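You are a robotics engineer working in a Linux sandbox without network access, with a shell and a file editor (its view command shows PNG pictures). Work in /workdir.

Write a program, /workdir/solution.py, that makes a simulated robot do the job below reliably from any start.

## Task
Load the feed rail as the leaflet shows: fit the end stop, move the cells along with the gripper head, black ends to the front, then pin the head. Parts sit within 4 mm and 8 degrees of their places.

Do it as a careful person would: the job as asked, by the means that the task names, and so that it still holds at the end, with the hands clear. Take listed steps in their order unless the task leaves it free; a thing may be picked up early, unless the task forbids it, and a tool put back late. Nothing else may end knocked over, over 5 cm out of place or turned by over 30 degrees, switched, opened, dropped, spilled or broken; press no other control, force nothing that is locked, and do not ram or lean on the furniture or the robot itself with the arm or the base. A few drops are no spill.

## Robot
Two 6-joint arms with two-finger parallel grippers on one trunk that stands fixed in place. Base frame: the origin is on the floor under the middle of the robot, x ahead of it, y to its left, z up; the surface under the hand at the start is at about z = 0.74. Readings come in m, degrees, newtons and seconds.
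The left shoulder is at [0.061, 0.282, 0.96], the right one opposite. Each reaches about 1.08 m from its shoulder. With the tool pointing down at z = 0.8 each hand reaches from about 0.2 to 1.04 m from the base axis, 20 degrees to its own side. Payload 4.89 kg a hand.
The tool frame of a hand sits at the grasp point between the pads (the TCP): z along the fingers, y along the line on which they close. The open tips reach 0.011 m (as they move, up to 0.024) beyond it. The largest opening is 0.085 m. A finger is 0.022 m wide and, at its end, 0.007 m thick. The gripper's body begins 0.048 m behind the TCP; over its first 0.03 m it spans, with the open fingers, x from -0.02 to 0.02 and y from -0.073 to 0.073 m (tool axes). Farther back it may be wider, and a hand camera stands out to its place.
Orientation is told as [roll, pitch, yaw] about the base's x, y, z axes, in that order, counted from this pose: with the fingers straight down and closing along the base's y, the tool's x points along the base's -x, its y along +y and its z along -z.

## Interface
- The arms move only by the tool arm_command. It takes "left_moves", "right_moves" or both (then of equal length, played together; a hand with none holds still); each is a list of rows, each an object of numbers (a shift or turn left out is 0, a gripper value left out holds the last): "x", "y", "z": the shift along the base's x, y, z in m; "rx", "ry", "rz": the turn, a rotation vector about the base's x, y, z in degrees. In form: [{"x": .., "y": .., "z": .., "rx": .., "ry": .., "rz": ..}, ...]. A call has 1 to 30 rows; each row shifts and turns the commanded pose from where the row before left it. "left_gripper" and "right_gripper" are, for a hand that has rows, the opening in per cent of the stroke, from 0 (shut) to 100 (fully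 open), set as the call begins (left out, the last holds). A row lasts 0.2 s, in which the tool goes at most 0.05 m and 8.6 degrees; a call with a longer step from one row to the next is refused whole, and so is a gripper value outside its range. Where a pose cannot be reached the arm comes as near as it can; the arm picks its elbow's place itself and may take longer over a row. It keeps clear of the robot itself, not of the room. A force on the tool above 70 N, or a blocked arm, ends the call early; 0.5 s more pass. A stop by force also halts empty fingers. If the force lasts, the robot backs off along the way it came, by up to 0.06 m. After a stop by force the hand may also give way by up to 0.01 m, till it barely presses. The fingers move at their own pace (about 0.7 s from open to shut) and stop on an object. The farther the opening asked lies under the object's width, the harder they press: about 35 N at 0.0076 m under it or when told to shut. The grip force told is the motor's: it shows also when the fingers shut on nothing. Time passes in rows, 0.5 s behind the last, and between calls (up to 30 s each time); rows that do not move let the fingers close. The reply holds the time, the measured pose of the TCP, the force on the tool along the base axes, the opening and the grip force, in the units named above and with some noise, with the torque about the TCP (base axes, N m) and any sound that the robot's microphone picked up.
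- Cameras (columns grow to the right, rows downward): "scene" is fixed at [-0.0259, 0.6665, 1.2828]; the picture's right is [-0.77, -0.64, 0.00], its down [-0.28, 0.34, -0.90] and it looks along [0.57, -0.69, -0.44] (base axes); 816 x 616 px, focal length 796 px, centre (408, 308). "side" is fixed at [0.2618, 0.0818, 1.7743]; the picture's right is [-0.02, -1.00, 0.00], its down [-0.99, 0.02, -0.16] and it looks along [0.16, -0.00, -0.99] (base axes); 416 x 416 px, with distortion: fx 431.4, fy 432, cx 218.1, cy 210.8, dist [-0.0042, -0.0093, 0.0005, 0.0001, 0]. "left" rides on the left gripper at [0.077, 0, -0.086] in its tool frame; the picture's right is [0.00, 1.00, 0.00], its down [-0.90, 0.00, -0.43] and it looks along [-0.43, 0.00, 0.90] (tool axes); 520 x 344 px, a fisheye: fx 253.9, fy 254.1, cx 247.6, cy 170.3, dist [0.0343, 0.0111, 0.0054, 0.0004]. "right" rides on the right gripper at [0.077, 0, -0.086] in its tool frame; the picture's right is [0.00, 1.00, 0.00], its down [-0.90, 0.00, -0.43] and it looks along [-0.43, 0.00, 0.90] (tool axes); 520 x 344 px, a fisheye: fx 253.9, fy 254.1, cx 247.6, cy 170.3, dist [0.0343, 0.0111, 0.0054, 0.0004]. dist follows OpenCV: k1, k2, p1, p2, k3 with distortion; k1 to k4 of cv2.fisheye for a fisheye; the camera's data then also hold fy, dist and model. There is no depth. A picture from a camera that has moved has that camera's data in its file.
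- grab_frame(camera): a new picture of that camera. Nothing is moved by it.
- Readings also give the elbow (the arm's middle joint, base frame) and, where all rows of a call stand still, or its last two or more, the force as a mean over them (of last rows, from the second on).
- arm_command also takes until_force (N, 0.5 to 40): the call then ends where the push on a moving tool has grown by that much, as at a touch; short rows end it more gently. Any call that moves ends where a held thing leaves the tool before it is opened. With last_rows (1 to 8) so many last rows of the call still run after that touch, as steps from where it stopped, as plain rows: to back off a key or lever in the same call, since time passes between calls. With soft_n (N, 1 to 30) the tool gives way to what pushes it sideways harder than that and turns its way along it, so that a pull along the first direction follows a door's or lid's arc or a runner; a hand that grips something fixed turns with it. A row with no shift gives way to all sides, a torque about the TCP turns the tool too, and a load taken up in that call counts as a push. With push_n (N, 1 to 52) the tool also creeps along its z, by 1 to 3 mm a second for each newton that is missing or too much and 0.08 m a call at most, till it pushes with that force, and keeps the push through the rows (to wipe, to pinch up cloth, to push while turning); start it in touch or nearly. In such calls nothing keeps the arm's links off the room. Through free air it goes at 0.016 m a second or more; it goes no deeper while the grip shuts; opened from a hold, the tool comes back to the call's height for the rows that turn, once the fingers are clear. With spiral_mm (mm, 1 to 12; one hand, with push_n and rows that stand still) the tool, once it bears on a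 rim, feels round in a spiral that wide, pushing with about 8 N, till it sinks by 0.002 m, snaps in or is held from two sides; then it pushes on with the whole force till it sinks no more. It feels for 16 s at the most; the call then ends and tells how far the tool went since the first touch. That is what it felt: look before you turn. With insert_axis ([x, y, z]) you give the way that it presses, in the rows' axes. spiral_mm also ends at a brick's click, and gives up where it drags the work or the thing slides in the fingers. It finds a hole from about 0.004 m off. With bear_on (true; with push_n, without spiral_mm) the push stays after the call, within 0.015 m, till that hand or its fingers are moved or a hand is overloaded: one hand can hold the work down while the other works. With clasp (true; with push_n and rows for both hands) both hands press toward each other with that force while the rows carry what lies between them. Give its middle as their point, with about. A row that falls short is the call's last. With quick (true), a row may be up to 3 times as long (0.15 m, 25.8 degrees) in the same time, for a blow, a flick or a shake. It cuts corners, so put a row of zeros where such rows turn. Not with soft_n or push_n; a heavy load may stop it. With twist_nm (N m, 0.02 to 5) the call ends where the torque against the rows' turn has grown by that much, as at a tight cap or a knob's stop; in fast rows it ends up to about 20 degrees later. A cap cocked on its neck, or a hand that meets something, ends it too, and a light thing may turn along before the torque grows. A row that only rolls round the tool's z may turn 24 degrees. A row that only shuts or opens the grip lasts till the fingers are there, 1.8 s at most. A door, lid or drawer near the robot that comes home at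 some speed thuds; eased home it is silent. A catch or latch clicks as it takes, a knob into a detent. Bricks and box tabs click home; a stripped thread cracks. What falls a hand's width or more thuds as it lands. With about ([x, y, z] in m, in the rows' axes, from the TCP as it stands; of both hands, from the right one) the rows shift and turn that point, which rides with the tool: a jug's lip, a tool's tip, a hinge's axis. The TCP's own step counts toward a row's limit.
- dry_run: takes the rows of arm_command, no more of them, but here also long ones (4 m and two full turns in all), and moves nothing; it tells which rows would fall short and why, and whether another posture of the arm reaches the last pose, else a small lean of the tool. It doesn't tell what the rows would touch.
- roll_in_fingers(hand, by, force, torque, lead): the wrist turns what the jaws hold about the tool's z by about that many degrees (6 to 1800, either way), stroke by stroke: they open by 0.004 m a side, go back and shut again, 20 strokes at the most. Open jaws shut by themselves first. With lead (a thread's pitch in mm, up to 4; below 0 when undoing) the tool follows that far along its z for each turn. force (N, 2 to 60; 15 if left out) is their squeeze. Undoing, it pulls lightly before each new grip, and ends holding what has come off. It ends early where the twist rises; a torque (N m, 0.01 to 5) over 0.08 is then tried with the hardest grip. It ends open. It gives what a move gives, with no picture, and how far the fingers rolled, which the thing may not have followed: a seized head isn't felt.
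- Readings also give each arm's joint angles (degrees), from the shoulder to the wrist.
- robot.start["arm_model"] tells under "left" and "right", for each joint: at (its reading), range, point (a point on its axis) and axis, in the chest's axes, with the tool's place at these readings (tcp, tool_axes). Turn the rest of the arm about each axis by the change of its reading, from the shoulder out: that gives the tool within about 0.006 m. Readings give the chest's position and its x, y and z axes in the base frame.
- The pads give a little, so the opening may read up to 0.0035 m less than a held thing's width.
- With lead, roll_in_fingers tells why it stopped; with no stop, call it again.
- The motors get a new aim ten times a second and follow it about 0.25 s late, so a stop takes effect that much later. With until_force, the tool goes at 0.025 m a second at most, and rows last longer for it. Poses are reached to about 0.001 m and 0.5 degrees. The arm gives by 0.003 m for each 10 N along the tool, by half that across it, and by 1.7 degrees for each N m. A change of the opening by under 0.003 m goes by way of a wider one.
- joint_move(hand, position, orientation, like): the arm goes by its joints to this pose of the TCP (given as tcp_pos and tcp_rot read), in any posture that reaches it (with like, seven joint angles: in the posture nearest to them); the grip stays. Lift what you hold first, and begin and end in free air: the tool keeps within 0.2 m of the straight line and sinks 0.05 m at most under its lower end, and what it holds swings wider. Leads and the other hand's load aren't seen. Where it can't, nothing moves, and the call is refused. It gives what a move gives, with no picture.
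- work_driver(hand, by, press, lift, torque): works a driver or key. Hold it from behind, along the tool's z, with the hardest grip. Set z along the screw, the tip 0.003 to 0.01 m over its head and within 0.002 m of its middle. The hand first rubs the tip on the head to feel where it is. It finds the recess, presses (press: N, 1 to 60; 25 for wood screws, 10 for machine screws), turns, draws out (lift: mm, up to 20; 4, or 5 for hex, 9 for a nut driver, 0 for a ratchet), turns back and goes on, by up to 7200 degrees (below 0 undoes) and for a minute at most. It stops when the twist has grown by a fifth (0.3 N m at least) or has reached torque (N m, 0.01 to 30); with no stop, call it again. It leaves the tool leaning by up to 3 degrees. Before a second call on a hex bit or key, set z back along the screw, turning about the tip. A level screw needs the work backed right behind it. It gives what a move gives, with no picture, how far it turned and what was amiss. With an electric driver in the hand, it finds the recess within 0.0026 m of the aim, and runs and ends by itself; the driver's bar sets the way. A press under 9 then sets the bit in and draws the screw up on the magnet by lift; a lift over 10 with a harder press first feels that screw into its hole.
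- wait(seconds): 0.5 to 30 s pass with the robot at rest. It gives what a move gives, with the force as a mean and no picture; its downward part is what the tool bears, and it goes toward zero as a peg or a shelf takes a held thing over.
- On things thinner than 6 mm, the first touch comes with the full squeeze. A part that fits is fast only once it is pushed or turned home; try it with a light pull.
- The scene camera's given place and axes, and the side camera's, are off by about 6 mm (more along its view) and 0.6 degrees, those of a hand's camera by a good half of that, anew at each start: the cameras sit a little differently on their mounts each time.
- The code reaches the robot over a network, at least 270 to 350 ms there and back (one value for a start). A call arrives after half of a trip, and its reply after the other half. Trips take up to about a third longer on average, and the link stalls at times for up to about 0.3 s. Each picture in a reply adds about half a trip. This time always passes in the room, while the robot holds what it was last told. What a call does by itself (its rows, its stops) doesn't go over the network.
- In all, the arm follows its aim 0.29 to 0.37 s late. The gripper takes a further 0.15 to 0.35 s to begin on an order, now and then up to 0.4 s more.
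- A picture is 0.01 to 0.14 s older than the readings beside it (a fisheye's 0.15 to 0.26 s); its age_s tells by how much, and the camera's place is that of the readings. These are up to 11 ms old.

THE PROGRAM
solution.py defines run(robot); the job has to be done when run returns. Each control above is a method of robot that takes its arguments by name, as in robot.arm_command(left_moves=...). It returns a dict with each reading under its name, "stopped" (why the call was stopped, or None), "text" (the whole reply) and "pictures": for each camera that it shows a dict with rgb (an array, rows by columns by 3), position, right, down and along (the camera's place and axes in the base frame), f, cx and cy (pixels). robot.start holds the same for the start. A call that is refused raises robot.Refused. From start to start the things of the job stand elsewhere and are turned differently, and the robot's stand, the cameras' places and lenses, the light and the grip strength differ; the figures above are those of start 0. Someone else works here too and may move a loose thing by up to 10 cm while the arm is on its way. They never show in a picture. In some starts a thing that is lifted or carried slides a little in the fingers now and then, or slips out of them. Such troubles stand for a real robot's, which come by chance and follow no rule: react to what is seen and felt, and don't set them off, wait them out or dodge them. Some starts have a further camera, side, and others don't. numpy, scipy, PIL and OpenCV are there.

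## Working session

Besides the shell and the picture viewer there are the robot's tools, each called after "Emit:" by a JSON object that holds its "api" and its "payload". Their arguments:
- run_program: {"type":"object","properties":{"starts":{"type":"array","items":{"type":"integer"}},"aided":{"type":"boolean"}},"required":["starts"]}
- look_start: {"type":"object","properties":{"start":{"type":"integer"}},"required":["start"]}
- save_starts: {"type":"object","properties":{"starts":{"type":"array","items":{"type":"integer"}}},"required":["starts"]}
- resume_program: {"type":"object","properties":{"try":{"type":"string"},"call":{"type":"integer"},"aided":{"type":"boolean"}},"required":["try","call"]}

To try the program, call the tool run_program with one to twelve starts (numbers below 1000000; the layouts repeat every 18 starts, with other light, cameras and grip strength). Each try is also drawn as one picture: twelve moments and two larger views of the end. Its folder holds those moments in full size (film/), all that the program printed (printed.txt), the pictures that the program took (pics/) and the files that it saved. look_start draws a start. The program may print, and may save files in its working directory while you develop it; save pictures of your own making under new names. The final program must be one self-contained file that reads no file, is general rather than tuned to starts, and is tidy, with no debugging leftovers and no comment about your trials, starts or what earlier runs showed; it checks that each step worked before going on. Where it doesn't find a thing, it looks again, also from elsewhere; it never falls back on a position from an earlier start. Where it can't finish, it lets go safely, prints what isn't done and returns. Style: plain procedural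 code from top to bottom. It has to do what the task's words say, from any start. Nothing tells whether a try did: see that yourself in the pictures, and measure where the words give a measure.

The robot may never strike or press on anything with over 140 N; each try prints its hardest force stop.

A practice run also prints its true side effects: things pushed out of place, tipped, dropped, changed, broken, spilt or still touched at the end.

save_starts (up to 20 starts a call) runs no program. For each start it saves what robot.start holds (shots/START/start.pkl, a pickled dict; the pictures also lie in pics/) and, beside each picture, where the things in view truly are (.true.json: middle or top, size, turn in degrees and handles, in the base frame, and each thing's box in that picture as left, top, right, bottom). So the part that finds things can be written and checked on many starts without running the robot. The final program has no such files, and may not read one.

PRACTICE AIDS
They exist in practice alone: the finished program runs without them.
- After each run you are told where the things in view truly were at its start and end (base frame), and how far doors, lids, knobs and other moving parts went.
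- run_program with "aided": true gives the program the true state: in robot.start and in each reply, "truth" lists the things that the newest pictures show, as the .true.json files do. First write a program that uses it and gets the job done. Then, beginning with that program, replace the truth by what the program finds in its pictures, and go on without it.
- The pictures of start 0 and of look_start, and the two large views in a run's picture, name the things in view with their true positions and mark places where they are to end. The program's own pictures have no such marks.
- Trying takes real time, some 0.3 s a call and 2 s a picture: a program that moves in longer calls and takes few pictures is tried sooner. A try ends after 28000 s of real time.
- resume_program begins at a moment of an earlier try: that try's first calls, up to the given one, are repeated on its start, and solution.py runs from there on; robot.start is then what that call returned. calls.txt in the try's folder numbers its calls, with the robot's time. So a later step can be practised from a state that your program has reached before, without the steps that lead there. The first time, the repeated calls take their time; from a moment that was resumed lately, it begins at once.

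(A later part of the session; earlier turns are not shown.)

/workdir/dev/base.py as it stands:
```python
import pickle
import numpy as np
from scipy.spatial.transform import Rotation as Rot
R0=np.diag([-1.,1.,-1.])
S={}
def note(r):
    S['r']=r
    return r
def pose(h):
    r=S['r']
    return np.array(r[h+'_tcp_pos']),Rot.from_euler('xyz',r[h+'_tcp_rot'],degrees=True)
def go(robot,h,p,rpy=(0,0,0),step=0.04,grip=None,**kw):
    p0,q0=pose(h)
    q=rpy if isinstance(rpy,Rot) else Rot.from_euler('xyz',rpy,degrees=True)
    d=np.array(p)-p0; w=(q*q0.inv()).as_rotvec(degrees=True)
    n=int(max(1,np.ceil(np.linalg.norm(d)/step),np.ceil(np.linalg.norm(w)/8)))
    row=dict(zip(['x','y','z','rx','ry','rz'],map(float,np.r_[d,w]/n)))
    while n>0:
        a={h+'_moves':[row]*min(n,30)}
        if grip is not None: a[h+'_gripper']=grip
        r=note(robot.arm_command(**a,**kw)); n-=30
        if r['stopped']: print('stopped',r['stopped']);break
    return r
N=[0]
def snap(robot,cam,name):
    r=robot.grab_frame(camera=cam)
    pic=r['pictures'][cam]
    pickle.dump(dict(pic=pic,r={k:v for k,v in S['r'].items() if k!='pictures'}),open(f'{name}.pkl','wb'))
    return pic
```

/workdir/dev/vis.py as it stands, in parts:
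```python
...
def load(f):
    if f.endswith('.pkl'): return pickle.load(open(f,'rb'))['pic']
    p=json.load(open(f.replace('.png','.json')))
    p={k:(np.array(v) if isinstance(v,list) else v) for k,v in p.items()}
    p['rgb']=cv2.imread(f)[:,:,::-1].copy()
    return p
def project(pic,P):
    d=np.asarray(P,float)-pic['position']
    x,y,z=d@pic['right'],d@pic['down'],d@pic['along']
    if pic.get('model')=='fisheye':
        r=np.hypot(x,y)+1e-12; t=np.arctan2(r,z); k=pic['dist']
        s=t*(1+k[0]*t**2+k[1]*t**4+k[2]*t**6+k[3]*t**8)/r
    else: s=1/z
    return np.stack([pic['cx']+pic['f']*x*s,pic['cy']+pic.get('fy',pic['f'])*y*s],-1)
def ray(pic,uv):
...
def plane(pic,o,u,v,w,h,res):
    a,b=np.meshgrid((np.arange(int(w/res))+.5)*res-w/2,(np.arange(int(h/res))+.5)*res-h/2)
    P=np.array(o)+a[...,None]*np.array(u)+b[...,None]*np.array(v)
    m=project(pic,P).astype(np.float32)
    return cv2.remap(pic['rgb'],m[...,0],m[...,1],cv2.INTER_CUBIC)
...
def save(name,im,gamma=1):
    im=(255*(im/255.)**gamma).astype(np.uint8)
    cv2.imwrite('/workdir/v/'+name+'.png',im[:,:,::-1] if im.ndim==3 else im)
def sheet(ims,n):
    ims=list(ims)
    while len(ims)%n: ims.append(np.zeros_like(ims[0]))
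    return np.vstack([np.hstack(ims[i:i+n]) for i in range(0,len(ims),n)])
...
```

View /workdir/v/a.png

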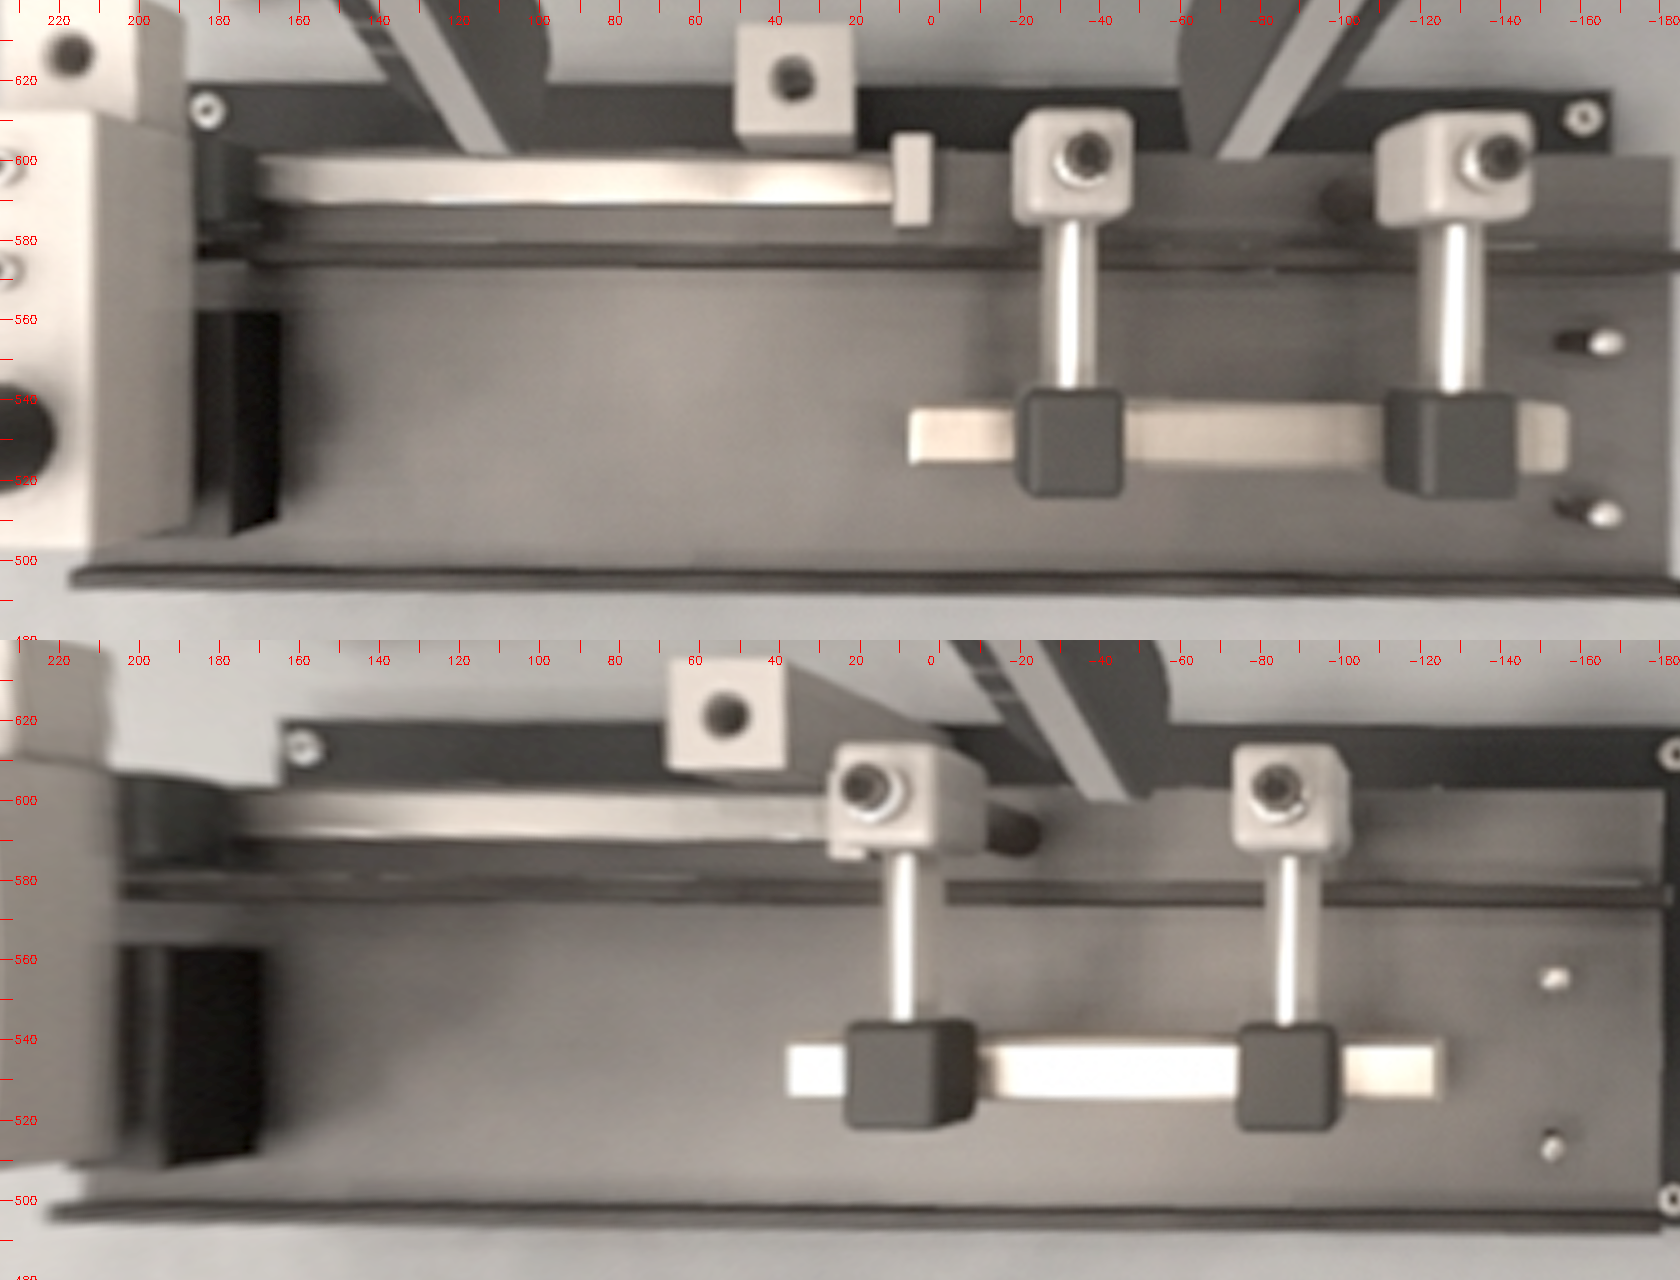

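```bash
cd /workdir; cat > dev/e2.py <<'E'
def view(robot,h,target,dist,rpy,name):
    q=Rot.from_euler('xyz',rpy,degrees=True)
    off=q.apply(R0@np.array([0.077,0,-0.086])); al=q.apply(R0@np.array([-0.30,0,0.954]))
    p=np.array(target)-dist*al-off
    assert p[2]>0.885,p
    go(robot,h,p,q)
    note(robot.wait(seconds=0.5))
    snap(robot,h,name)
def touch(robot,h,p,d,dist,name,rpy=(0,0,0)):
    go(robot,h,p,rpy)
    r=go(robot,h,np.array(p)+np.array(d)*dist,rpy,step=0.002,until_force=3)
    r2=note(robot.wait(seconds=0.5))
    print(name,r[h+'_tcp_pos'],r[h+'_wrist_force'],r2[h+'_tcp_pos'],r2[h+'_wrist_force'])
    go(robot,h,p,rpy)
def run(robot):
    note(robot.start)
    T={t['name']:t for t in robot.start['truth']}
    H=np.array(T['sliding gripper head']['centre']); H[2]=0
    go(robot,'left',[0.5,0.45,1.1])
    i=0
    for tgt in ([0,-0.3,0.8],[0.02,-0.15,0.8]):
        for rpy in [(0,20,0),(0,0,0),(0,0,-45),(0,0,-90),(0,20,-90),(0,0,45),(0,0,90),(0,20,90)]:
            view(robot,'right',H+tgt,0.21,rpy,f'r{i}'); i+=1
    go(robot,'right',H+[-0.1,-0.1,0.95],grip=0)
    snap(robot,'right','shut')
    touch(robot,'right',H+[-0.02,-0.1,0.85],[0,0,-1],0.05,'bed')
    go(robot,'right',H+[-0.1,-0.1,0.9])
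    touch(robot,'right',H+[-0.1,-0.1,0.79],[0,0,-1],0.05,'table')
    go(robot,'right',H+[-0.1,-0.1,0.9])
    go(robot,'right',[0.45,-0.4,1.05],grip=100)
    for tgt in ([0.02,-0.02,0.82],[0.02,-0.15,0.8]):
        for rpy in [(0,20,0),(0,0,0),(0,0,-45),(0,0,-90),(0,20,-90),(0,0,45),(0,0,90),(0,20,90)]:
            view(robot,'left',H+tgt,0.21,rpy,f'l{i-16}'); i+=1
    K=np.array(T['sliding gripper head']['handles'][0])
    go(robot,'left',K+[0,0,0.06],grip=55)
    go(robot,'left',K+[0,0,0.006],step=0.02)
    r=go(robot,'left',K+[0,0,0.006],grip=0)
    r=note(robot.wait(seconds=0.5))
    print('knob',r['left_finger_gap'],r['left_wrist_force'],r['left_tcp_pos'])
    snap(robot,'left','knob')
    for k in range(5):
        r=go(robot,'left',pose('left')[0]+[0,-0.032,0],step=0.005,until_force=15)
        print(r['left_tcp_pos'],r['left_wrist_force'],r['text'].split('\n')[0:2])
    r=note(robot.wait(seconds=0.5));print(r['left_tcp_pos'],r['left_wrist_force'])
    go(robot,'left',pose('left')[0],grip=55)
    go(robot,'left',pose('left')[0]+[0,0,0.06])
    view(robot,'left',H+[0.04,-0.15,0.82],0.19,(0,20,0),'home0')
    view(robot,'left',H+[0.04,-0.15,0.82],0.19,(0,0,0),'home1')
    snap(robot,'scene','scene')
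E
cat dev/base.py dev/e2.py > solution.py
```

```text
(no output)
```

Emit:
{"api": "run_program", "payload": {"starts": [0], "aided": true}}

```text
start 0: the program ran to its end; ended at 205 s after 130 calls; force stops 0; side effects: none; picture: runs/003_start0/film.png
truly, at the start (base frame, m): trial cell middle [0.35, 0.179, 0.756], turned -80.0 degrees; trial cell middle [0.371, 0.054, 0.756], turned -80.0 degrees; trial cell middle [0.385, -0.028, 0.756], turned -80.0 degrees; round lot divider middle [0.357, 0.137, 0.756], turned -80.0 degrees; trial cell middle [0.343, 0.22, 0.756], turned -80.0 degrees; trial cell middle [0.364, 0.096, 0.756], turned -80.0 degrees; trial cell middle [0.378, 0.013, 0.756], turned -80.0 degrees; end stop middle [0.377, -0.122, 0.766], turned -74.0 degrees; lock pin middle [0.351, -0.213, 0.773], turned -57.0 degrees; sliding gripper head middle [0.555, 0.182, 0.828], slid to 0.0 (shut 0.0, open 0.149); pin block middle [0.351, -0.213, 0.759], turned -57.0 degrees; leaflet middle [0.789, 0.026, 0.873], turned -78.0 degrees; grooved cell tray middle [0.364, 0.096, 0.744], turned -80.0 degrees
truly, at the end (base frame, m): trial cell middle [0.35, 0.179, 0.756], turned -80.0 degrees; trial cell middle [0.371, 0.054, 0.756], turned -80.0 degrees; trial cell middle [0.385, -0.028, 0.756], turned -80.0 degrees; round lot divider middle [0.357, 0.137, 0.756], turned -80.0 degrees; trial cell middle [0.343, 0.22, 0.756], turned -80.0 degrees; trial cell middle [0.364, 0.096, 0.756], turned -80.0 degrees; trial cell middle [0.378, 0.013, 0.756], turned -80.0 degrees; end stop middle [0.377, -0.122, 0.766], turned -74.0 degrees; lock pin middle [0.351, -0.213, 0.773], turned -57.0 degrees; sliding gripper head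 middle [0.555, 0.033, 0.828], slid to 0.1492 (shut 0.0, open 0.149); leaflet middle [0.789, 0.026, 0.873], turned -78.0 degrees; grooved cell tray middle [0.364, 0.096, 0.744], turned -80.0 degrees; pin block middle [0.351, -0.213, 0.759], turned -57.0 degrees
truly, parts that move: sliding gripper head slides from 0 (shut) to 149 (open) mm: 0 at the start, 0 to 149.2 on the way, 149.2 at the end
stopped stopped in row 18 (right hand): the force on the tool changed by as much as was asked; the commanded pose now lies on the row's line, as far along as the tool got
bed [0.535, 0.0843, 0.8199] [-0.3, -0.1, 0.9] [0.5342, 0.0836, 0.8199] [-0.5, -0.3, -0.6]
stopped stopped in row 16 (right hand): the force on the tool changed by as much as was asked; the commanded pose now lies on the row's line, as far along as the tool got
table [0.4546, 0.0821, 0.7638] [-0.9, -0.7, 0.9] [0.4546, 0.0821, 0.7638] [0.0, 0.6, 0.0]
knob 0.0219 [0.1, 0.0, 1.5] [0.5323, 0.1842, 0.8692]
[0.5324, 0.1527, 0.8691] [-0.3, 1.5, 1.2] ['time: 182.6', 'left_tcp_pos: [0.5324, 0.1527, 0.8691]']
[0.5323, 0.1203, 0.8694] [0.0, 0.5, 2.8] ['time: 185.0', 'left_tcp_pos: [0.5323, 0.1203, 0.8694]']
[0.5322, 0.0886, 0.8691] [0.5, 1.5, 0.7] ['time: 187.4', 'left_tcp_pos: [0.5322, 0.0886, 0.8691]']
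[0.5324, 0.056, 0.8692] [-1.3, 0.6, 1.1] ['time: 190.0', 'left_tcp_pos: [0.5324, 0.056, 0.8692]']
stopped stopped in row 7 (left hand): the force on the tool changed by as much as was asked; the commanded pose now lies on the row's line, as far along as the tool got
[0.5322, 0.0349, 0.8691] [0.2, 2.2, 0.9] ['time: 192.3', 'left_tcp_pos: [0.5322, 0.0349, 0.8691]']
[0.5322, 0.0349, 0.8691] [-0.6, 1.4, 1.7]
```

```bash
cd /workdir/dev; cat > ba.py <<'E'
from vis import *
from scipy.spatial.transform import Rotation as Rot
from scipy.optimize import least_squares
import itertools
def corr(pic,m):
    C=np.stack([pic['right'],pic['down'],pic['along']],1)
    U,_,Vt=np.linalg.svd(C); C=U@Vt
    q=dict(pic); q['position']=pic['position']+C@m[:3]
    C=C@Rot.from_rotvec(m[3:6]).as_matrix()
    q['right'],q['down'],q['along']=C.T
    if len(m)>6:
        q['f']=pic['f']*(1+m[6]); q['fy']=pic['fy']*(1+m[6]); q['cx']=pic['cx']+m[7]*100; q['cy']=pic['cy']+m[8]*100
    return q
def calib(P,c,n=6):
    sift=cv2.SIFT_create(contrastThreshold=0.015)
    F=[]
    res=0.0005;w=0.5;h=0.5
    for p in P:
        im=plane(p,c,[0,-1,0],[-1,0,0],w,h,res)
        g=cv2.cvtColor(im,cv2.COLOR_RGB2GRAY)
        k,d=sift.detectAndCompute(g,None)
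        uv=np.array([x.pt for x in k])
        X=np.array(c)+np.stack([-((uv[:,1]+.5)*res-h/2),-((uv[:,0]+.5)*res-w/2),0*uv[:,0]],1)
        ok=np.array([x.size<14 for x in k])
        F.append((project(p,X)[ok],d[ok],X[ok]))
    M=[]
    for i,j in itertools.combinations(range(len(P)),2):
        ms=cv2.BFMatcher().knnMatch(F[i][1],F[j][1],k=2)
        ms=np.array([(a.queryIdx,a.trainIdx) for a,b in ms if a.distance<0.7*b.distance and np.linalg.norm(F[i][2][a.queryIdx]-F[j][2][a.trainIdx])<0.05])
        if len(ms)>3: M.append((i,j,F[i][0][ms[:,0]],F[j][0][ms[:,1]]))
    def r(m):
        Q=[corr(p,m) for p in P]; out=[]
        for i,j,a,b in M:
            da,db=ray(Q[i],a),ray(Q[j],b); t=Q[i]['position']-Q[j]['position']
            e=(np.cross(da,db)@t)/np.sqrt((np.cross(da,t)**2).sum(1)+(np.cross(db,t)**2).sum(1))
            out.append(e*254)
        return np.concatenate(out)
    m=np.zeros(n)
    for sc in (2,0.7,0.3):
        s=least_squares(r,m,loss='cauchy',f_scale=sc,x_scale=0.01); m=s.x
    e=r(m); print(len(e),np.median(abs(r(0*m))),np.median(abs(e)),np.round(m[:3]*1000,2),np.round(np.degrees(m[3:6]),3),m[6:])
    return m
if __name__=='__main__':
    R='../runs/003_start0/'
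    out={}
    for h,c in (('r',[0.55,-0.05,0.78]),('l',[0.55,0.1,0.78])):
        P=[load(R+f'{h}{i}.pkl') for i in range(16)]
        out[h]=calib(P,c); calib(P[:8],c); calib(P[8:],c); calib(P,c,9)
    pickle.dump(out,open('m0.pkl','wb'))
E
time python3 ba.py; python3 -c "
from vis import *
R='../runs/003_start0/'
f=lambda n:load(R+n+'.pkl')['rgb'][::-1,::-1]
save('a',sheet([f(n) for n in 'r0 r1 r3 r4 r6 r9 l0 l1 l3 shut knob home1'.split()],3),0.8)
"
```

```text
6040 0.7895705298208513 0.17555895060687554 [ 0.22 -2.47 -2.13] [-0.001  0.145 -0.382] []
1781 0.6726428275806914 0.15025158680716932 [  0.2   -0.44 -18.69] [-0.005  0.133 -0.266] []
2714 0.7341459956042873 0.16937153835362642 [  0.35   1.4  -30.96] [0.02  0.057 0.095] []
6040 0.7895705298208513 0.1738504332467022 [ 0.01 -2.6  -2.89] [ 0.019 -0.022 -0.379] [ 0.00261507 -0.00928199 -0.00188675]
8576 0.906906130807484 0.22365315745602066 [ 2.69 -0.47 -2.92] [-0.074 -0.323  0.169] []
2533 1.0026241652465326 0.23355331243691335 [ 2.9   0.29 -8.31] [-0.077 -0.341  0.245] []
3381 0.8102123854401982 0.16609511466577248 [  3.09   3.59 -30.42] [-0.029 -0.363  0.252] []
8576 0.906906130807484 0.21944486237171051 [ 2.35 -0.59 -3.65] [-0.005 -0.631  0.167] [ 0.0025163  -0.01680241 -0.00419819]
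real	2m52.200s
user	3m43.533s
sys	0m1.732s
```

View /workdir/v/a.png

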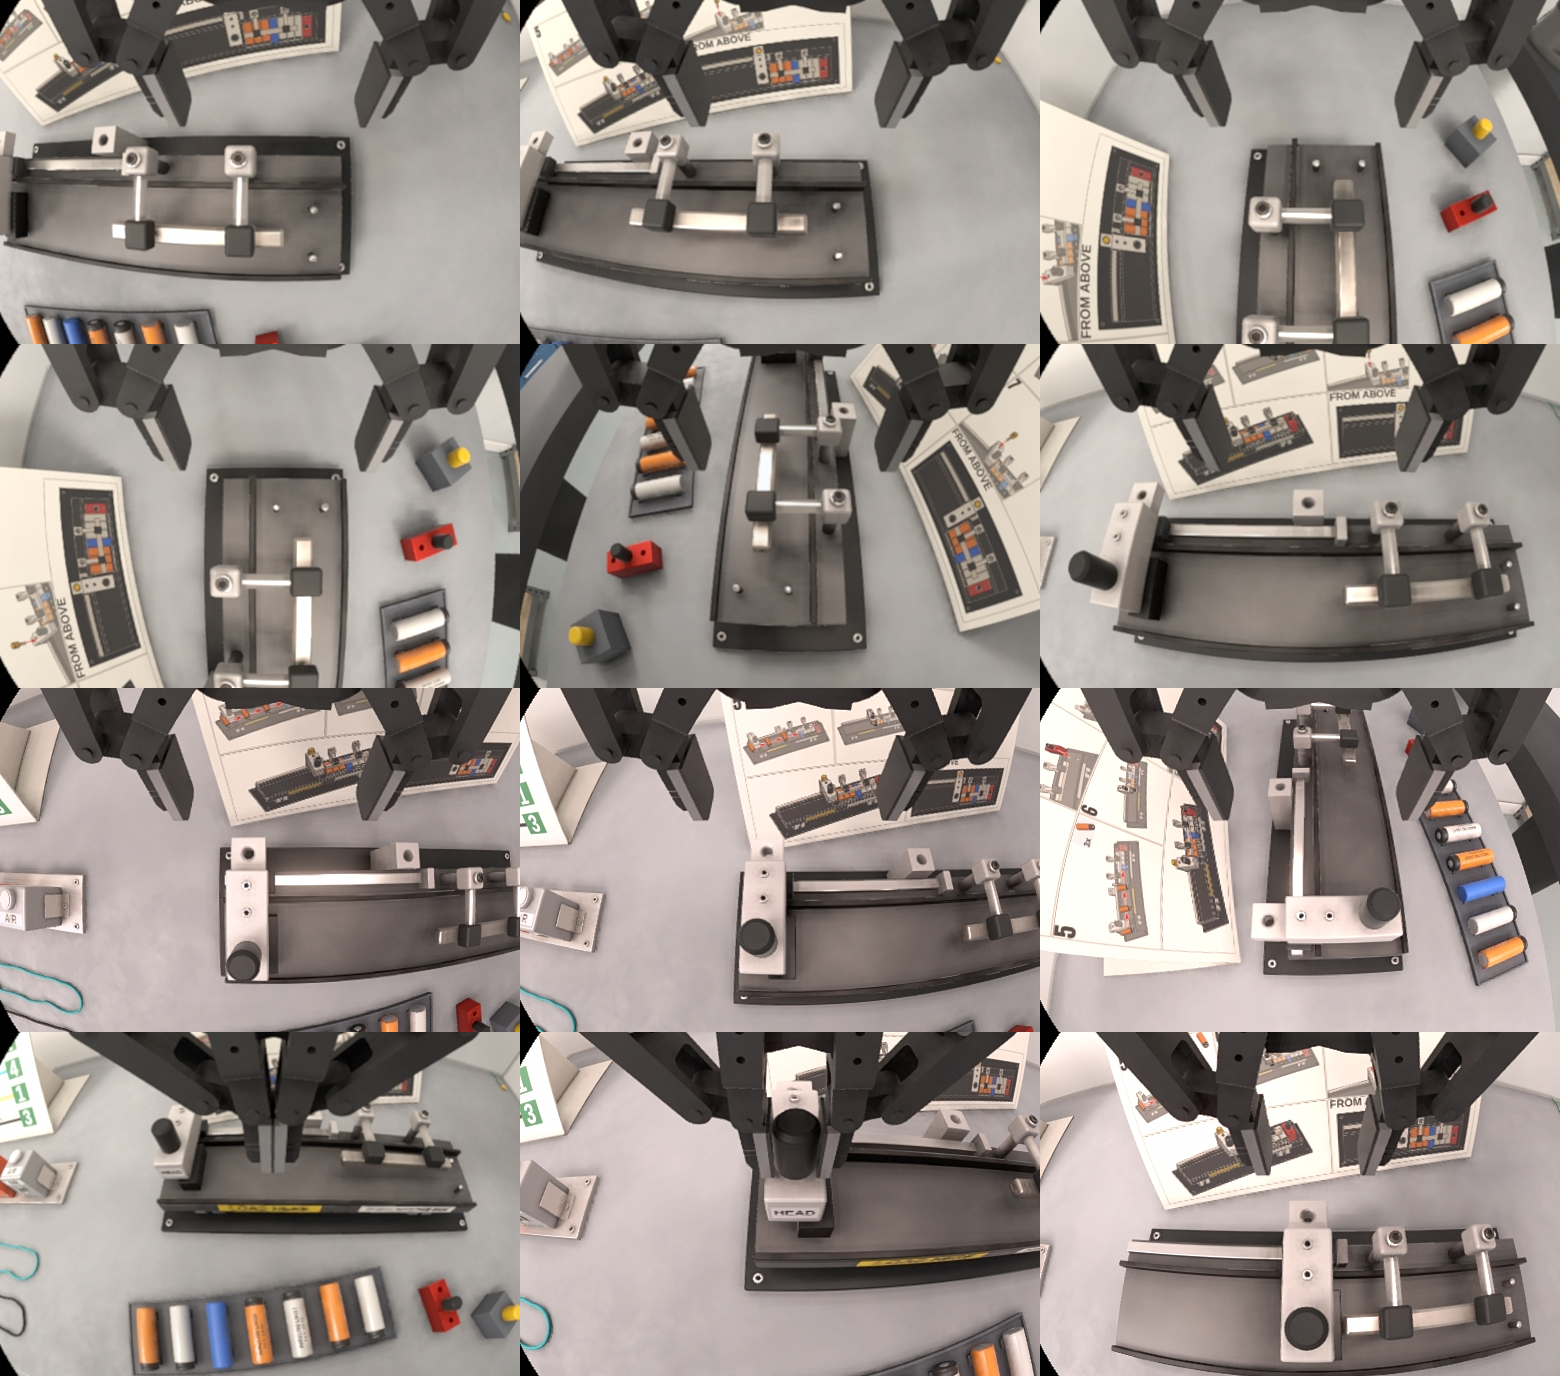

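```bash
cd /workdir/dev; cat > sw.py <<'E'
from ba import *
M=pickle.load(open('m0.pkl','rb'))
R='../runs/003_start0/'
PR=[corr(load(R+f'r{i}.pkl'),M['r']) for i in range(16)]
PL=[corr(load(R+f'l{i}.pkl'),M['l']) for i in range(16)]
def sweep(P,c,w,h,zs,res=0.0005):
    out=[]
    for z in zs:
        S=np.array([cv2.cvtColor(plane(p,[c[0],c[1],z],[0,-1,0],[-1,0,0],w,h,res),cv2.COLOR_RGB2GRAY).astype(float).ravel() for p in P])
        S-=S.mean(1,keepdims=True); S/=np.linalg.norm(S,axis=1,keepdims=True)+1e-9
        out.append(np.median(S@S.T))
    return zs[np.argmax(out)],max(out)
def med(P,c,w,h,res=0.0001,grid=0.005):
    return np.median([top(p,c,w,h,res,grid) for p in P],0).astype(np.uint8)
if __name__=='__main__':
  ims=[]
  for n,P,c,w,z in [('post',PL[8:],(0.613,0.035),0.03,0.82),('lug',PL[:8],(0.613,0.184),0.03,0.835),('hs',PL[:8],(0.577,0.184),0.036,0.848),('knob',PL[:8],(0.532,0.184),0.026,0.876),
    ('bolt1',PR[8:],(0.588,-0.021),0.026,0.85),('bolt2',PR,(0.588,-0.098),0.026,0.85),('clamp1',PR[8:],(0.534,-0.021),0.026,0.845),('barL',PR[8:],(0.534,0.008),0.02,0.83),
    ('peg',PR[:8],(0.554,-0.153),0.012,0.81),('peg',PR[:8],(0.514,-0.153),0.012,0.81),('scr',PR[:8],(0.620,-0.193),0.014,0.75),('scr',PL[:8],(0.620,0.213),0.014,0.75)]:
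    z,s=sweep(P,c,w,w,np.arange(z-0.012,z+0.012,0.0005)); print(n,round(z,4),round(s,2))
    ims.append(med(P,[c[0],c[1],z],0.044,0.044))
  save('a',sheet(ims,4))
E
python3 sw.py
```

```text
post 0.8145 0.9
lug 0.832 0.85
hs 0.8465 0.8
knob 0.8715 0.61
bolt1 0.849 0.59
bolt2 0.847 0.28
clamp1 0.843 0.75
barL 0.829 0.9
peg 0.8085 0.92
peg 0.809 0.88
scr 0.7495 0.95
scr 0.7505 0.36
```

View /workdir/v/a.png

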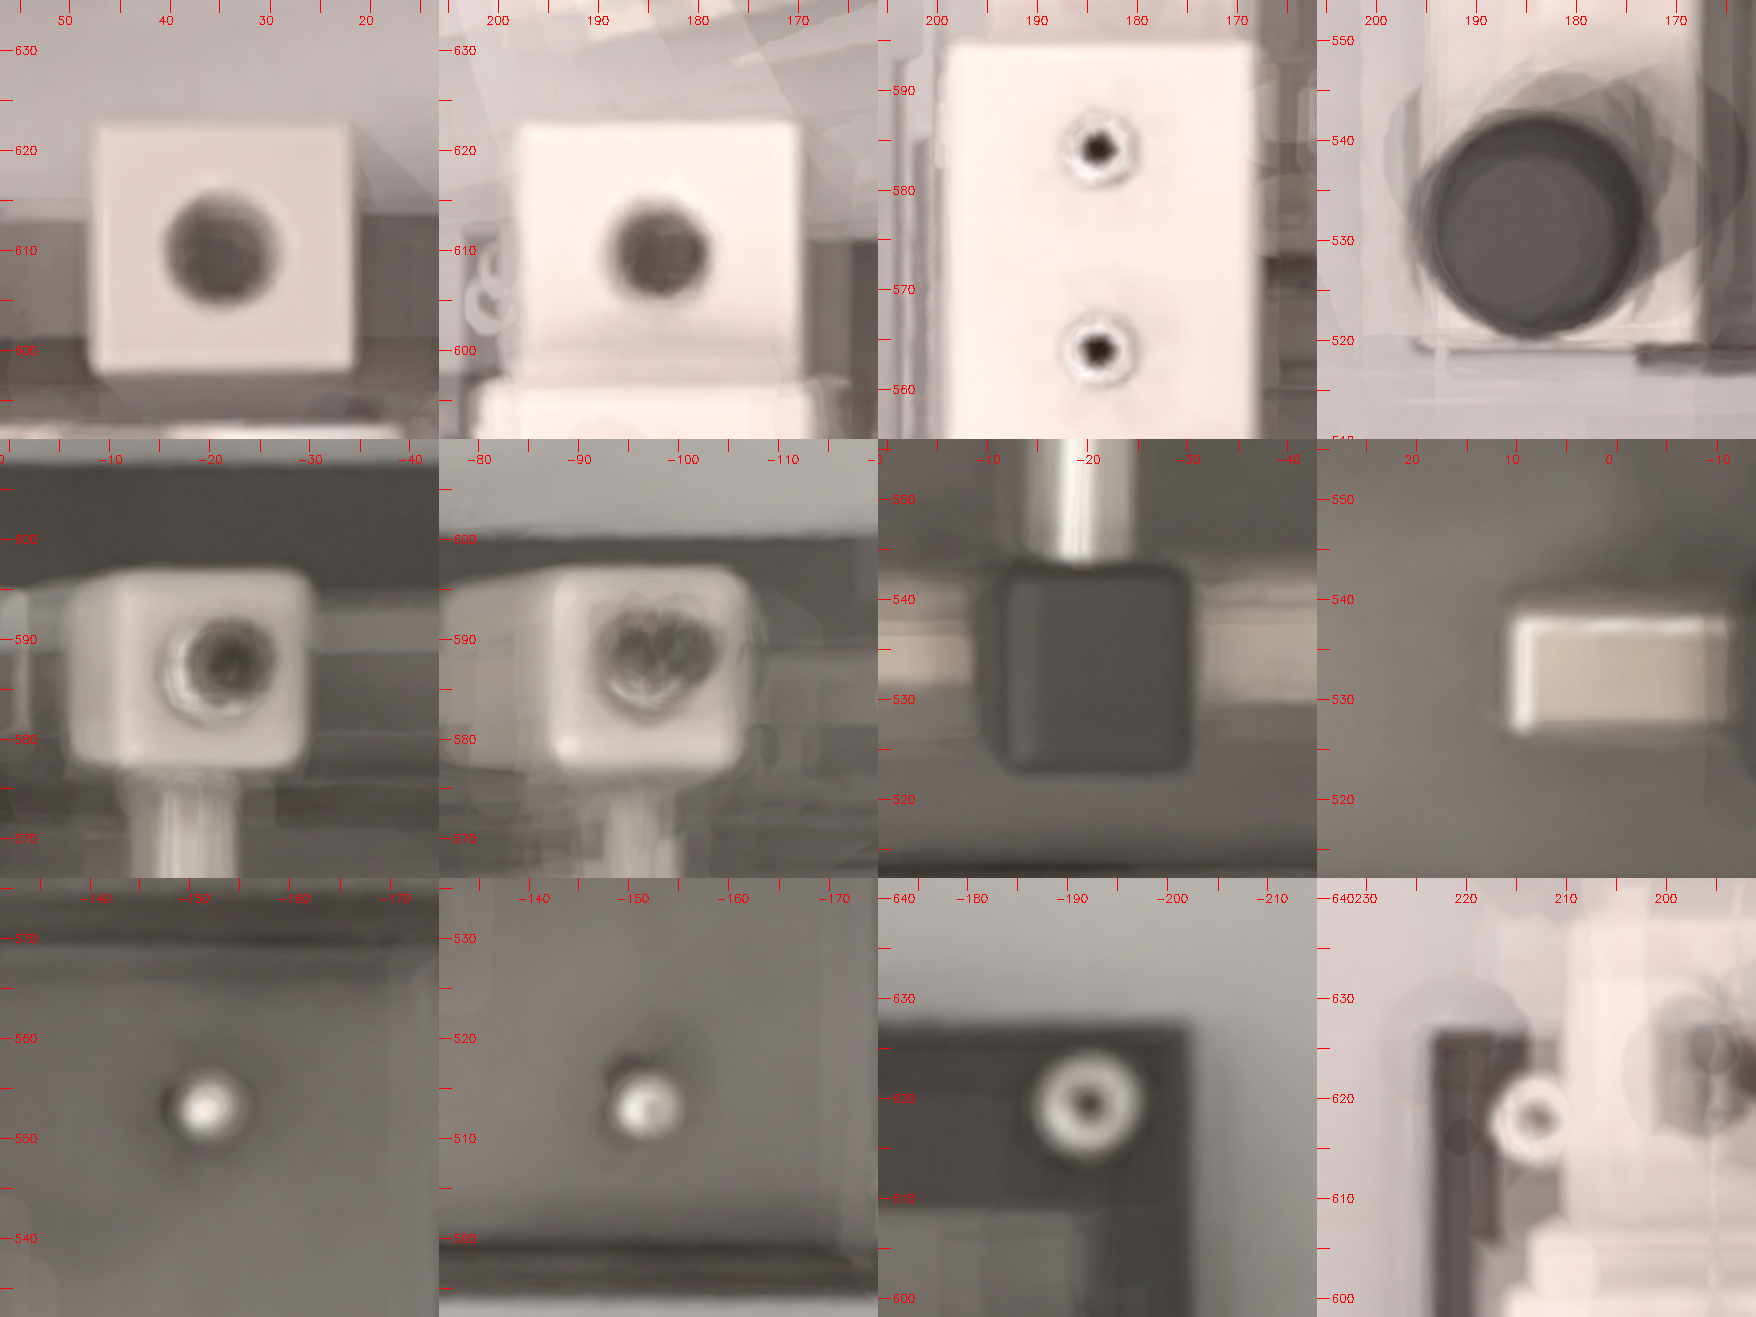

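```bash
cd /workdir; cat > dev/e3.py <<'E'
def snap(robot,cam,name):
    r=robot.grab_frame(camera=cam)
    pic=r['pictures'][cam]
    pickle.dump(dict(pic=pic,truth=r.get('truth'),r={k:v for k,v in S['r'].items() if k!='pictures'}),open(f'{name}.pkl','wb'))
    S['t']=r.get('truth')
    return pic
def tr(name,near=None):
    c=[t for t in S['t'] if name in t['name'] or (name=='cell' and 'divider' in t['name'])]
    if near is not None: c.sort(key=lambda t:np.linalg.norm(np.array(t['centre'])-near))
    return c[0] if c else None
def view(robot,h,target,dist,rpy,name):
    q=Rot.from_euler('xyz',rpy,degrees=True)
    off=q.apply(R0@np.array([0.077,0,-0.086])); al=q.apply(R0@np.array([-0.30,0,0.954]))
    p=np.array(target)-dist*al-off
    go(robot,h,p,q)
    snap(robot,h,name)
def grip(robot,h,g):
    return note(robot.arm_command(**{h+'_moves':[{}]*2,h+'_gripper':g}))
def rel(h,name,tag):
    p,q=pose(h); t=tr(name,p)
    print(tag,'t',S['r']['time'],'gap',S['r'][h+'_finger_gap'],'F',S['r'][h+'_grasp_force'],t and (np.round(q.inv().apply(np.array(t['centre'])-p)*1000,1).tolist(),t['yaw'],t['tilt']))
def yawgo(robot,h,p,y0,y1):
    p0,_=pose(h)
    if abs(y1-y0)>120: go(robot,h,(p0+p)/2,(0,0,(y0+y1)/2))
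    return go(robot,h,p,(0,0,y1))
def cells():
    print([(t['name'][0],t['centre'],t['yaw']) for t in sorted(S['t'],key=lambda t:t['centre'][1]) if t['name'][:3] in('tri','rou','end') and t['centre'][2]>0.79])
def run(robot):
    note(robot.start); S['t']=robot.start['truth']
    H=np.array(tr('head')['centre']); O=np.array([H[0]-0.0225,H[1]-0.182,0])
    row=sorted([t for t in S['t'] if t['name'][:3] in('tri','rou')],key=lambda t:t['centre'][1])
    go(robot,'left',[0.5,0.45,1.1])
    h='right'
    view(robot,h,O+[-0.1,-0.18,0.76],0.36,(0,20,0),'over_r')
    view(robot,h,O+[0.02,-0.13,0.8],0.21,(0,20,0),'cal_r0')
    view(robot,h,O+[0.02,-0.02,0.8],0.23,(0,0,0),'cal_r1')
    view(robot,h,O+[0.02,-0.1,0.8],0.21,(0,0,60),'cal_r2')
    view(robot,h,O+[0.02,-0.1,0.8],0.21,(0,0,-60),'cal_r3')
    snap(robot,'scene','s0')
    t=tr('end stop'); c=np.array(t['centre']); y=(t['yaw']+180)%180-90
    go(robot,h,[c[0],c[1],0.9],(0,0,y),grip=50); snap(robot,h,'stop_hi')
    t=tr('end stop'); c=np.array(t['centre']); y=(t['yaw']+180)%180-90
    go(robot,h,[c[0],c[1],0.84],(0,0,y)); snap(robot,h,'stop_lo')
    go(robot,h,[c[0],c[1],0.794],(0,0,y),step=0.015); grip(robot,h,0)
    snap(robot,h,'stop_grip'); rel(h,'end stop','gripped')
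    go(robot,h,[c[0],c[1],0.89],(0,0,y),step=0.025)
    snap(robot,h,'stop_up'); rel(h,'end stop','up')
    go(robot,h,O+[0,-0.152,0.89],step=0.025)
    snap(robot,h,'stop_over'); rel(h,'end stop','over')
    go(robot,h,O+[0,-0.152,0.87],step=0.02)
    r=go(robot,h,O+[0,-0.152,0.84],step=0.003,until_force=8); print(r['right_tcp_pos'],r['right_wrist_force'])
    snap(robot,h,'stop_down'); rel(h,'end stop','down')
    grip(robot,h,30)
    go(robot,h,O+[0,-0.152,0.9]); snap(robot,h,'stop_done'); cells()
    go(robot,h,[0.45,-0.4,1.05],grip=100)
    h='left'
    view(robot,h,O+[-0.1,0.05,0.76],0.36,(0,20,0),'over_l')
    view(robot,h,O+[0.02,0.15,0.82],0.21,(0,20,0),'cal_l0')
    view(robot,h,O+[0.02,0.02,0.8],0.23,(0,0,0),'cal_l1')
    view(robot,h,O+[0.02,0.1,0.8],0.23,(0,0,60),'cal_l2')
    view(robot,h,O+[0.02,0.1,0.8],0.23,(0,0,-60),'cal_l3')
    for batch in ([0,2,5],[4],[1,3,6]):
        for k,i in enumerate(batch):
            t=row[i]; c=np.array(t['centre']); y=(t['yaw']+180)%180-90
            go(robot,h,[c[0],c[1],0.9],(0,0,y),grip=42)
            go(robot,h,[c[0],c[1],0.83],(0,0,y)); snap(robot,h,f'c{i}_lo')
            t=tr('cell',c); c=np.array(t['centre']); y=(t['yaw']+180)%180-90
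            go(robot,h,[c[0],c[1],0.772],(0,0,y),step=0.015); grip(robot,h,0)
            go(robot,h,[c[0],c[1],0.87],(0,0,y),step=0.025)
            snap(robot,h,f'c{i}_up'); rel(h,'cell','up')
            y1=-180 if i in (2,3) else 0
            p=O+[0,0.05+0.033*k,0.87]
            if y1: go(robot,h,[c[0],c[1],0.91],(0,0,y)); yawgo(robot,h,p+[0,0,0.04],y,y1)
            go(robot,h,p,(0,0,y1),step=0.025)
            snap(robot,h,f'c{i}_over'); rel(h,'cell','over')
            go(robot,h,p-[0,0,0.04],(0,0,y1),step=0.02)
            r=go(robot,h,p-[0,0,0.055],(0,0,y1),step=0.002,until_force=3); print(r['left_tcp_pos'])
            grip(robot,h,33)
            go(robot,h,p+[0,0,0.04],(0,0,y1))
            if y1: yawgo(robot,h,p+[0,0,0.04],y1,0)
            snap(robot,h,f'c{i}_done'); cells()
        K=O+[0,0.184,0.872]
        go(robot,h,K+[0,0,0.04],grip=45); go(robot,h,K,step=0.02); grip(robot,h,0)
        r=go(robot,h,K+[0,-0.152,0],step=0.005,until_force=15); print(r['left_tcp_pos'],r['left_wrist_force'])
        snap(robot,h,f'push{i}'); cells()
        if i!=6: go(robot,h,K,step=0.015)
        grip(robot,h,45); go(robot,h,pose(h)[0]+[0,0,0.05])
        view(robot,h,O+[0,-0.04,0.8],0.22,(0,20,0),f'pushed{i}'); cells()
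    go(robot,h,[0.5,0.45,1.1])
    h='right'
    snap(robot,'scene','s1')
    view(robot,h,O+[-0.1,-0.18,0.76],0.36,(0,20,0),'over_r2')
    c=np.array(tr('lock pin')['centre'])
    go(robot,h,[c[0],c[1],0.9],grip=50); snap(robot,h,'pin_hi')
    c=np.array(tr('lock pin')['centre'])
    go(robot,h,[c[0],c[1],0.845]); snap(robot,h,'pin_lo')
    go(robot,h,c+[0,0,0.0345],step=0.015); grip(robot,h,0)
    snap(robot,h,'pin_grip'); rel(h,'lock pin','gripped')
    go(robot,h,[c[0],c[1],0.86],step=0.01)
    go(robot,h,[c[0],c[1],0.93],step=0.025)
    snap(robot,h,'pin_up'); rel(h,'lock pin','up')
    P=O+[0.0775,0.0345,0.93]
    go(robot,h,P,step=0.025); go(robot,h,P-[0,0,0.028],step=0.015)
    snap(robot,h,'pin_over'); rel(h,'lock pin','over')
    r=go(robot,h,P-[0,0,0.08],step=0.003,until_force=6); print(r['right_tcp_pos'],r['right_wrist_force'])
    snap(robot,h,'pin_down'); rel(h,'lock pin','down')
    grip(robot,h,35); go(robot,h,P)
    view(robot,h,O+[0.02,-0.04,0.8],0.22,(0,20,0),'end'); cells(); print(tr('lock pin'))
    go(robot,h,[0.45,-0.4,1.05],grip=100)
E
sed -i "s/print('stopped',r\['stopped'\]);break/print('stopped',r['stopped'][:100] if 'as was asked' not in r['stopped'] else 'touch');break/" dev/base.py
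cat dev/base.py dev/e3.py > solution.py
```

```text
(no output)
```

Emit:
{"api": "run_program", "payload": {"starts": [0], "aided": true}}

```text
start 0: the program ran to its end; ended at 347 s after 202 calls; force stops 0; side effects: none; picture: runs/004_start0/film.png
truly, at the start (base frame, m): trial cell middle [0.35, 0.179, 0.756], turned -80.0 degrees; trial cell middle [0.371, 0.054, 0.756], turned -80.0 degrees; trial cell middle [0.385, -0.028, 0.756], turned -80.0 degrees; round lot divider middle [0.357, 0.137, 0.756], turned -80.0 degrees; trial cell middle [0.343, 0.22, 0.756], turned -80.0 degrees; trial cell middle [0.364, 0.096, 0.756], turned -80.0 degrees; trial cell middle [0.378, 0.013, 0.756], turned -80.0 degrees; end stop middle [0.377, -0.122, 0.766], turned -74.0 degrees; lock pin middle [0.351, -0.213, 0.773], turned -57.0 degrees; sliding gripper head middle [0.555, 0.182, 0.828], slid to 0.0 (shut 0.0, open 0.149); pin block middle [0.351, -0.213, 0.759], turned -57.0 degrees; leaflet middle [0.789, 0.026, 0.873], turned -78.0 degrees; grooved cell tray middle [0.364, 0.096, 0.744], turned -80.0 degrees
truly, at the end (base frame, m): trial cell middle [0.533, -0.018, 0.807], turned -91.0 degrees; trial cell middle [0.532, -0.04, 0.807], turned 89.0 degrees; trial cell middle [0.531, -0.067, 0.807], turned 86.0 degrees; round lot divider middle [0.53, 0.008, 0.809], turned 108.0 degrees; trial cell middle [0.543, 0.064, 0.822], turned 87.0 degrees; trial cell middle [0.539, 0.028, 0.813], turned 89.0 degrees; trial cell middle [0.532, 0.051, 0.807], turned -102.0 degrees; end stop middle [0.375, -0.122, 0.766], turned -74.0 degrees; lock pin middle [0.61, 0.035, 0.819], turned -56.0 degrees; pin block middle [0.351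, -0.213, 0.759], turned -57.0 degrees
truly, parts that move: sliding gripper head slides from 0 (shut) to 149 (open) mm: 0 at the start, 0 to 149.2 on the way, 87.2 at the end
 89.0), ('t', [0.533, -0.018, 0.807], -91.0), ('r', [0.53, 0.01, 0.809], 103.0)]
up t 220.3 gap 0.0212 F 34.4 ([0.4, 0.2, -17.3], -80.0, 89)
over t 223.4 gap 0.0212 F 34.4 ([0.1, 0.2, -17.7], -90.0, 90)
stopped touch
[0.5323, 0.0504, 0.8245]
[('t', [0.531, -0.067, 0.807], 86.0), ('t', [0.532, -0.04, 0.807], 89.0), ('t', [0.533, -0.018, 0.807], -91.0), ('r', [0.53, 0.01, 0.809], 103.0), ('t', [0.533, 0.05, 0.807], -90.0)]
up t 241.6 gap 0.0213 F 34.8 ([-1.6, -0.6, -16.4], -80.0, 90)
over t 252.0 gap 0.0213 F 34.7 ([-2.1, -0.5, -16.1], 90.0, 90)
stopped touch
[0.5323, 0.0831, 0.8335]
[('t', [0.531, -0.067, 0.807], 86.0), ('t', [0.532, -0.04, 0.807], 89.0), ('t', [0.533, -0.018, 0.807], -91.0), ('r', [0.53, 0.01, 0.809], 103.0), ('t', [0.533, 0.05, 0.807], -90.0), ('t', [0.533, 0.085, 0.807], 90.0)]
up t 276.2 gap 0.0214 F 34.8 ([-2.9, -0.3, -14.8], -80.0, 90)
over t 279.6 gap 0.0214 F 34.4 ([-3.0, 0.2, -14.5], -90.0, 91)
stopped touch
[0.533, 0.1149, 0.8272]
[('t', [0.531, -0.067, 0.807], 86.0), ('t', [0.532, -0.04, 0.807], 89.0), ('t', [0.533, -0.018, 0.807], -91.0), ('r', [0.53, 0.01, 0.809], 103.0), ('t', [0.533, 0.047, 0.807], -90.0), ('t', [0.533, 0.071, 0.807], 90.0), ('t', [0.53, 0.115, 0.81], -90.0)]
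stopped touch
[0.5329, 0.0965, 0.8725] [0.9, -0.9, 0.8]
[('t', [0.531, -0.067, 0.807], 86.0), ('t', [0.532, -0.04, 0.807], 89.0), ('t', [0.533, -0.018, 0.807], -91.0), ('r', [0.53, 0.008, 0.809], 108.0), ('t', [0.539, 0.028, 0.813], 89.0), ('t', [0.532, 0.051, 0.807], -102.0), ('t', [0.543, 0.063, 0.822], 87.0)]
[('t', [0.531, -0.067, 0.807], 86.0), ('t', [0.532, -0.04, 0.807], 89.0), ('t', [0.533, -0.018, 0.807], -91.0), ('r', [0.53, 0.008, 0.809], 108.0), ('t', [0.539, 0.028, 0.813], 89.0), ('t', [0.532, 0.051, 0.807], -102.0), ('t', [0.543, 0.064, 0.822], 87.0)]
gripped t 323.1 gap 0.0174 F 34.8 ([-1.2, 0.3, -32.9], -57.0, 0)
up t 327.4 gap 0.0174 F 34.2 ([-0.8, 0.4, -32.8], -57.0, 1)
over t 333.5 gap 0.0174 F 34.4 ([-1.2, -0.2, -33.8], -57.0, 1)
stopped touch
[0.6105, 0.0335, 0.8721] [0.5, 3.0, 1.2]
down t 337.7 gap 0.0174 F 34.9 ([-1.6, 0.2, -33.1], -57.0, 0)
[('t', [0.531, -0.067, 0.807], 86.0), ('t', [0.532, -0.04, 0.807], 89.0), ('t', [0.533, -0.018, 0.807], -91.0), ('r', [0.53, 0.008, 0.809], 108.0), ('t', [0.539, 0.028, 0.813], 89.0), ('t', [0.532, 0.051, 0.807], -102.0), ('t', [0.543, 0.064, 0.822], 87.0)]
{'name': 'lock pin', 'centre': [0.61, 0.035, 0.819], 'size': [0.018, 0.018, 0.053], 'yaw': -56.0, 'tilt': 0, 'foot_top_z': [0.793, 0.846]}
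```

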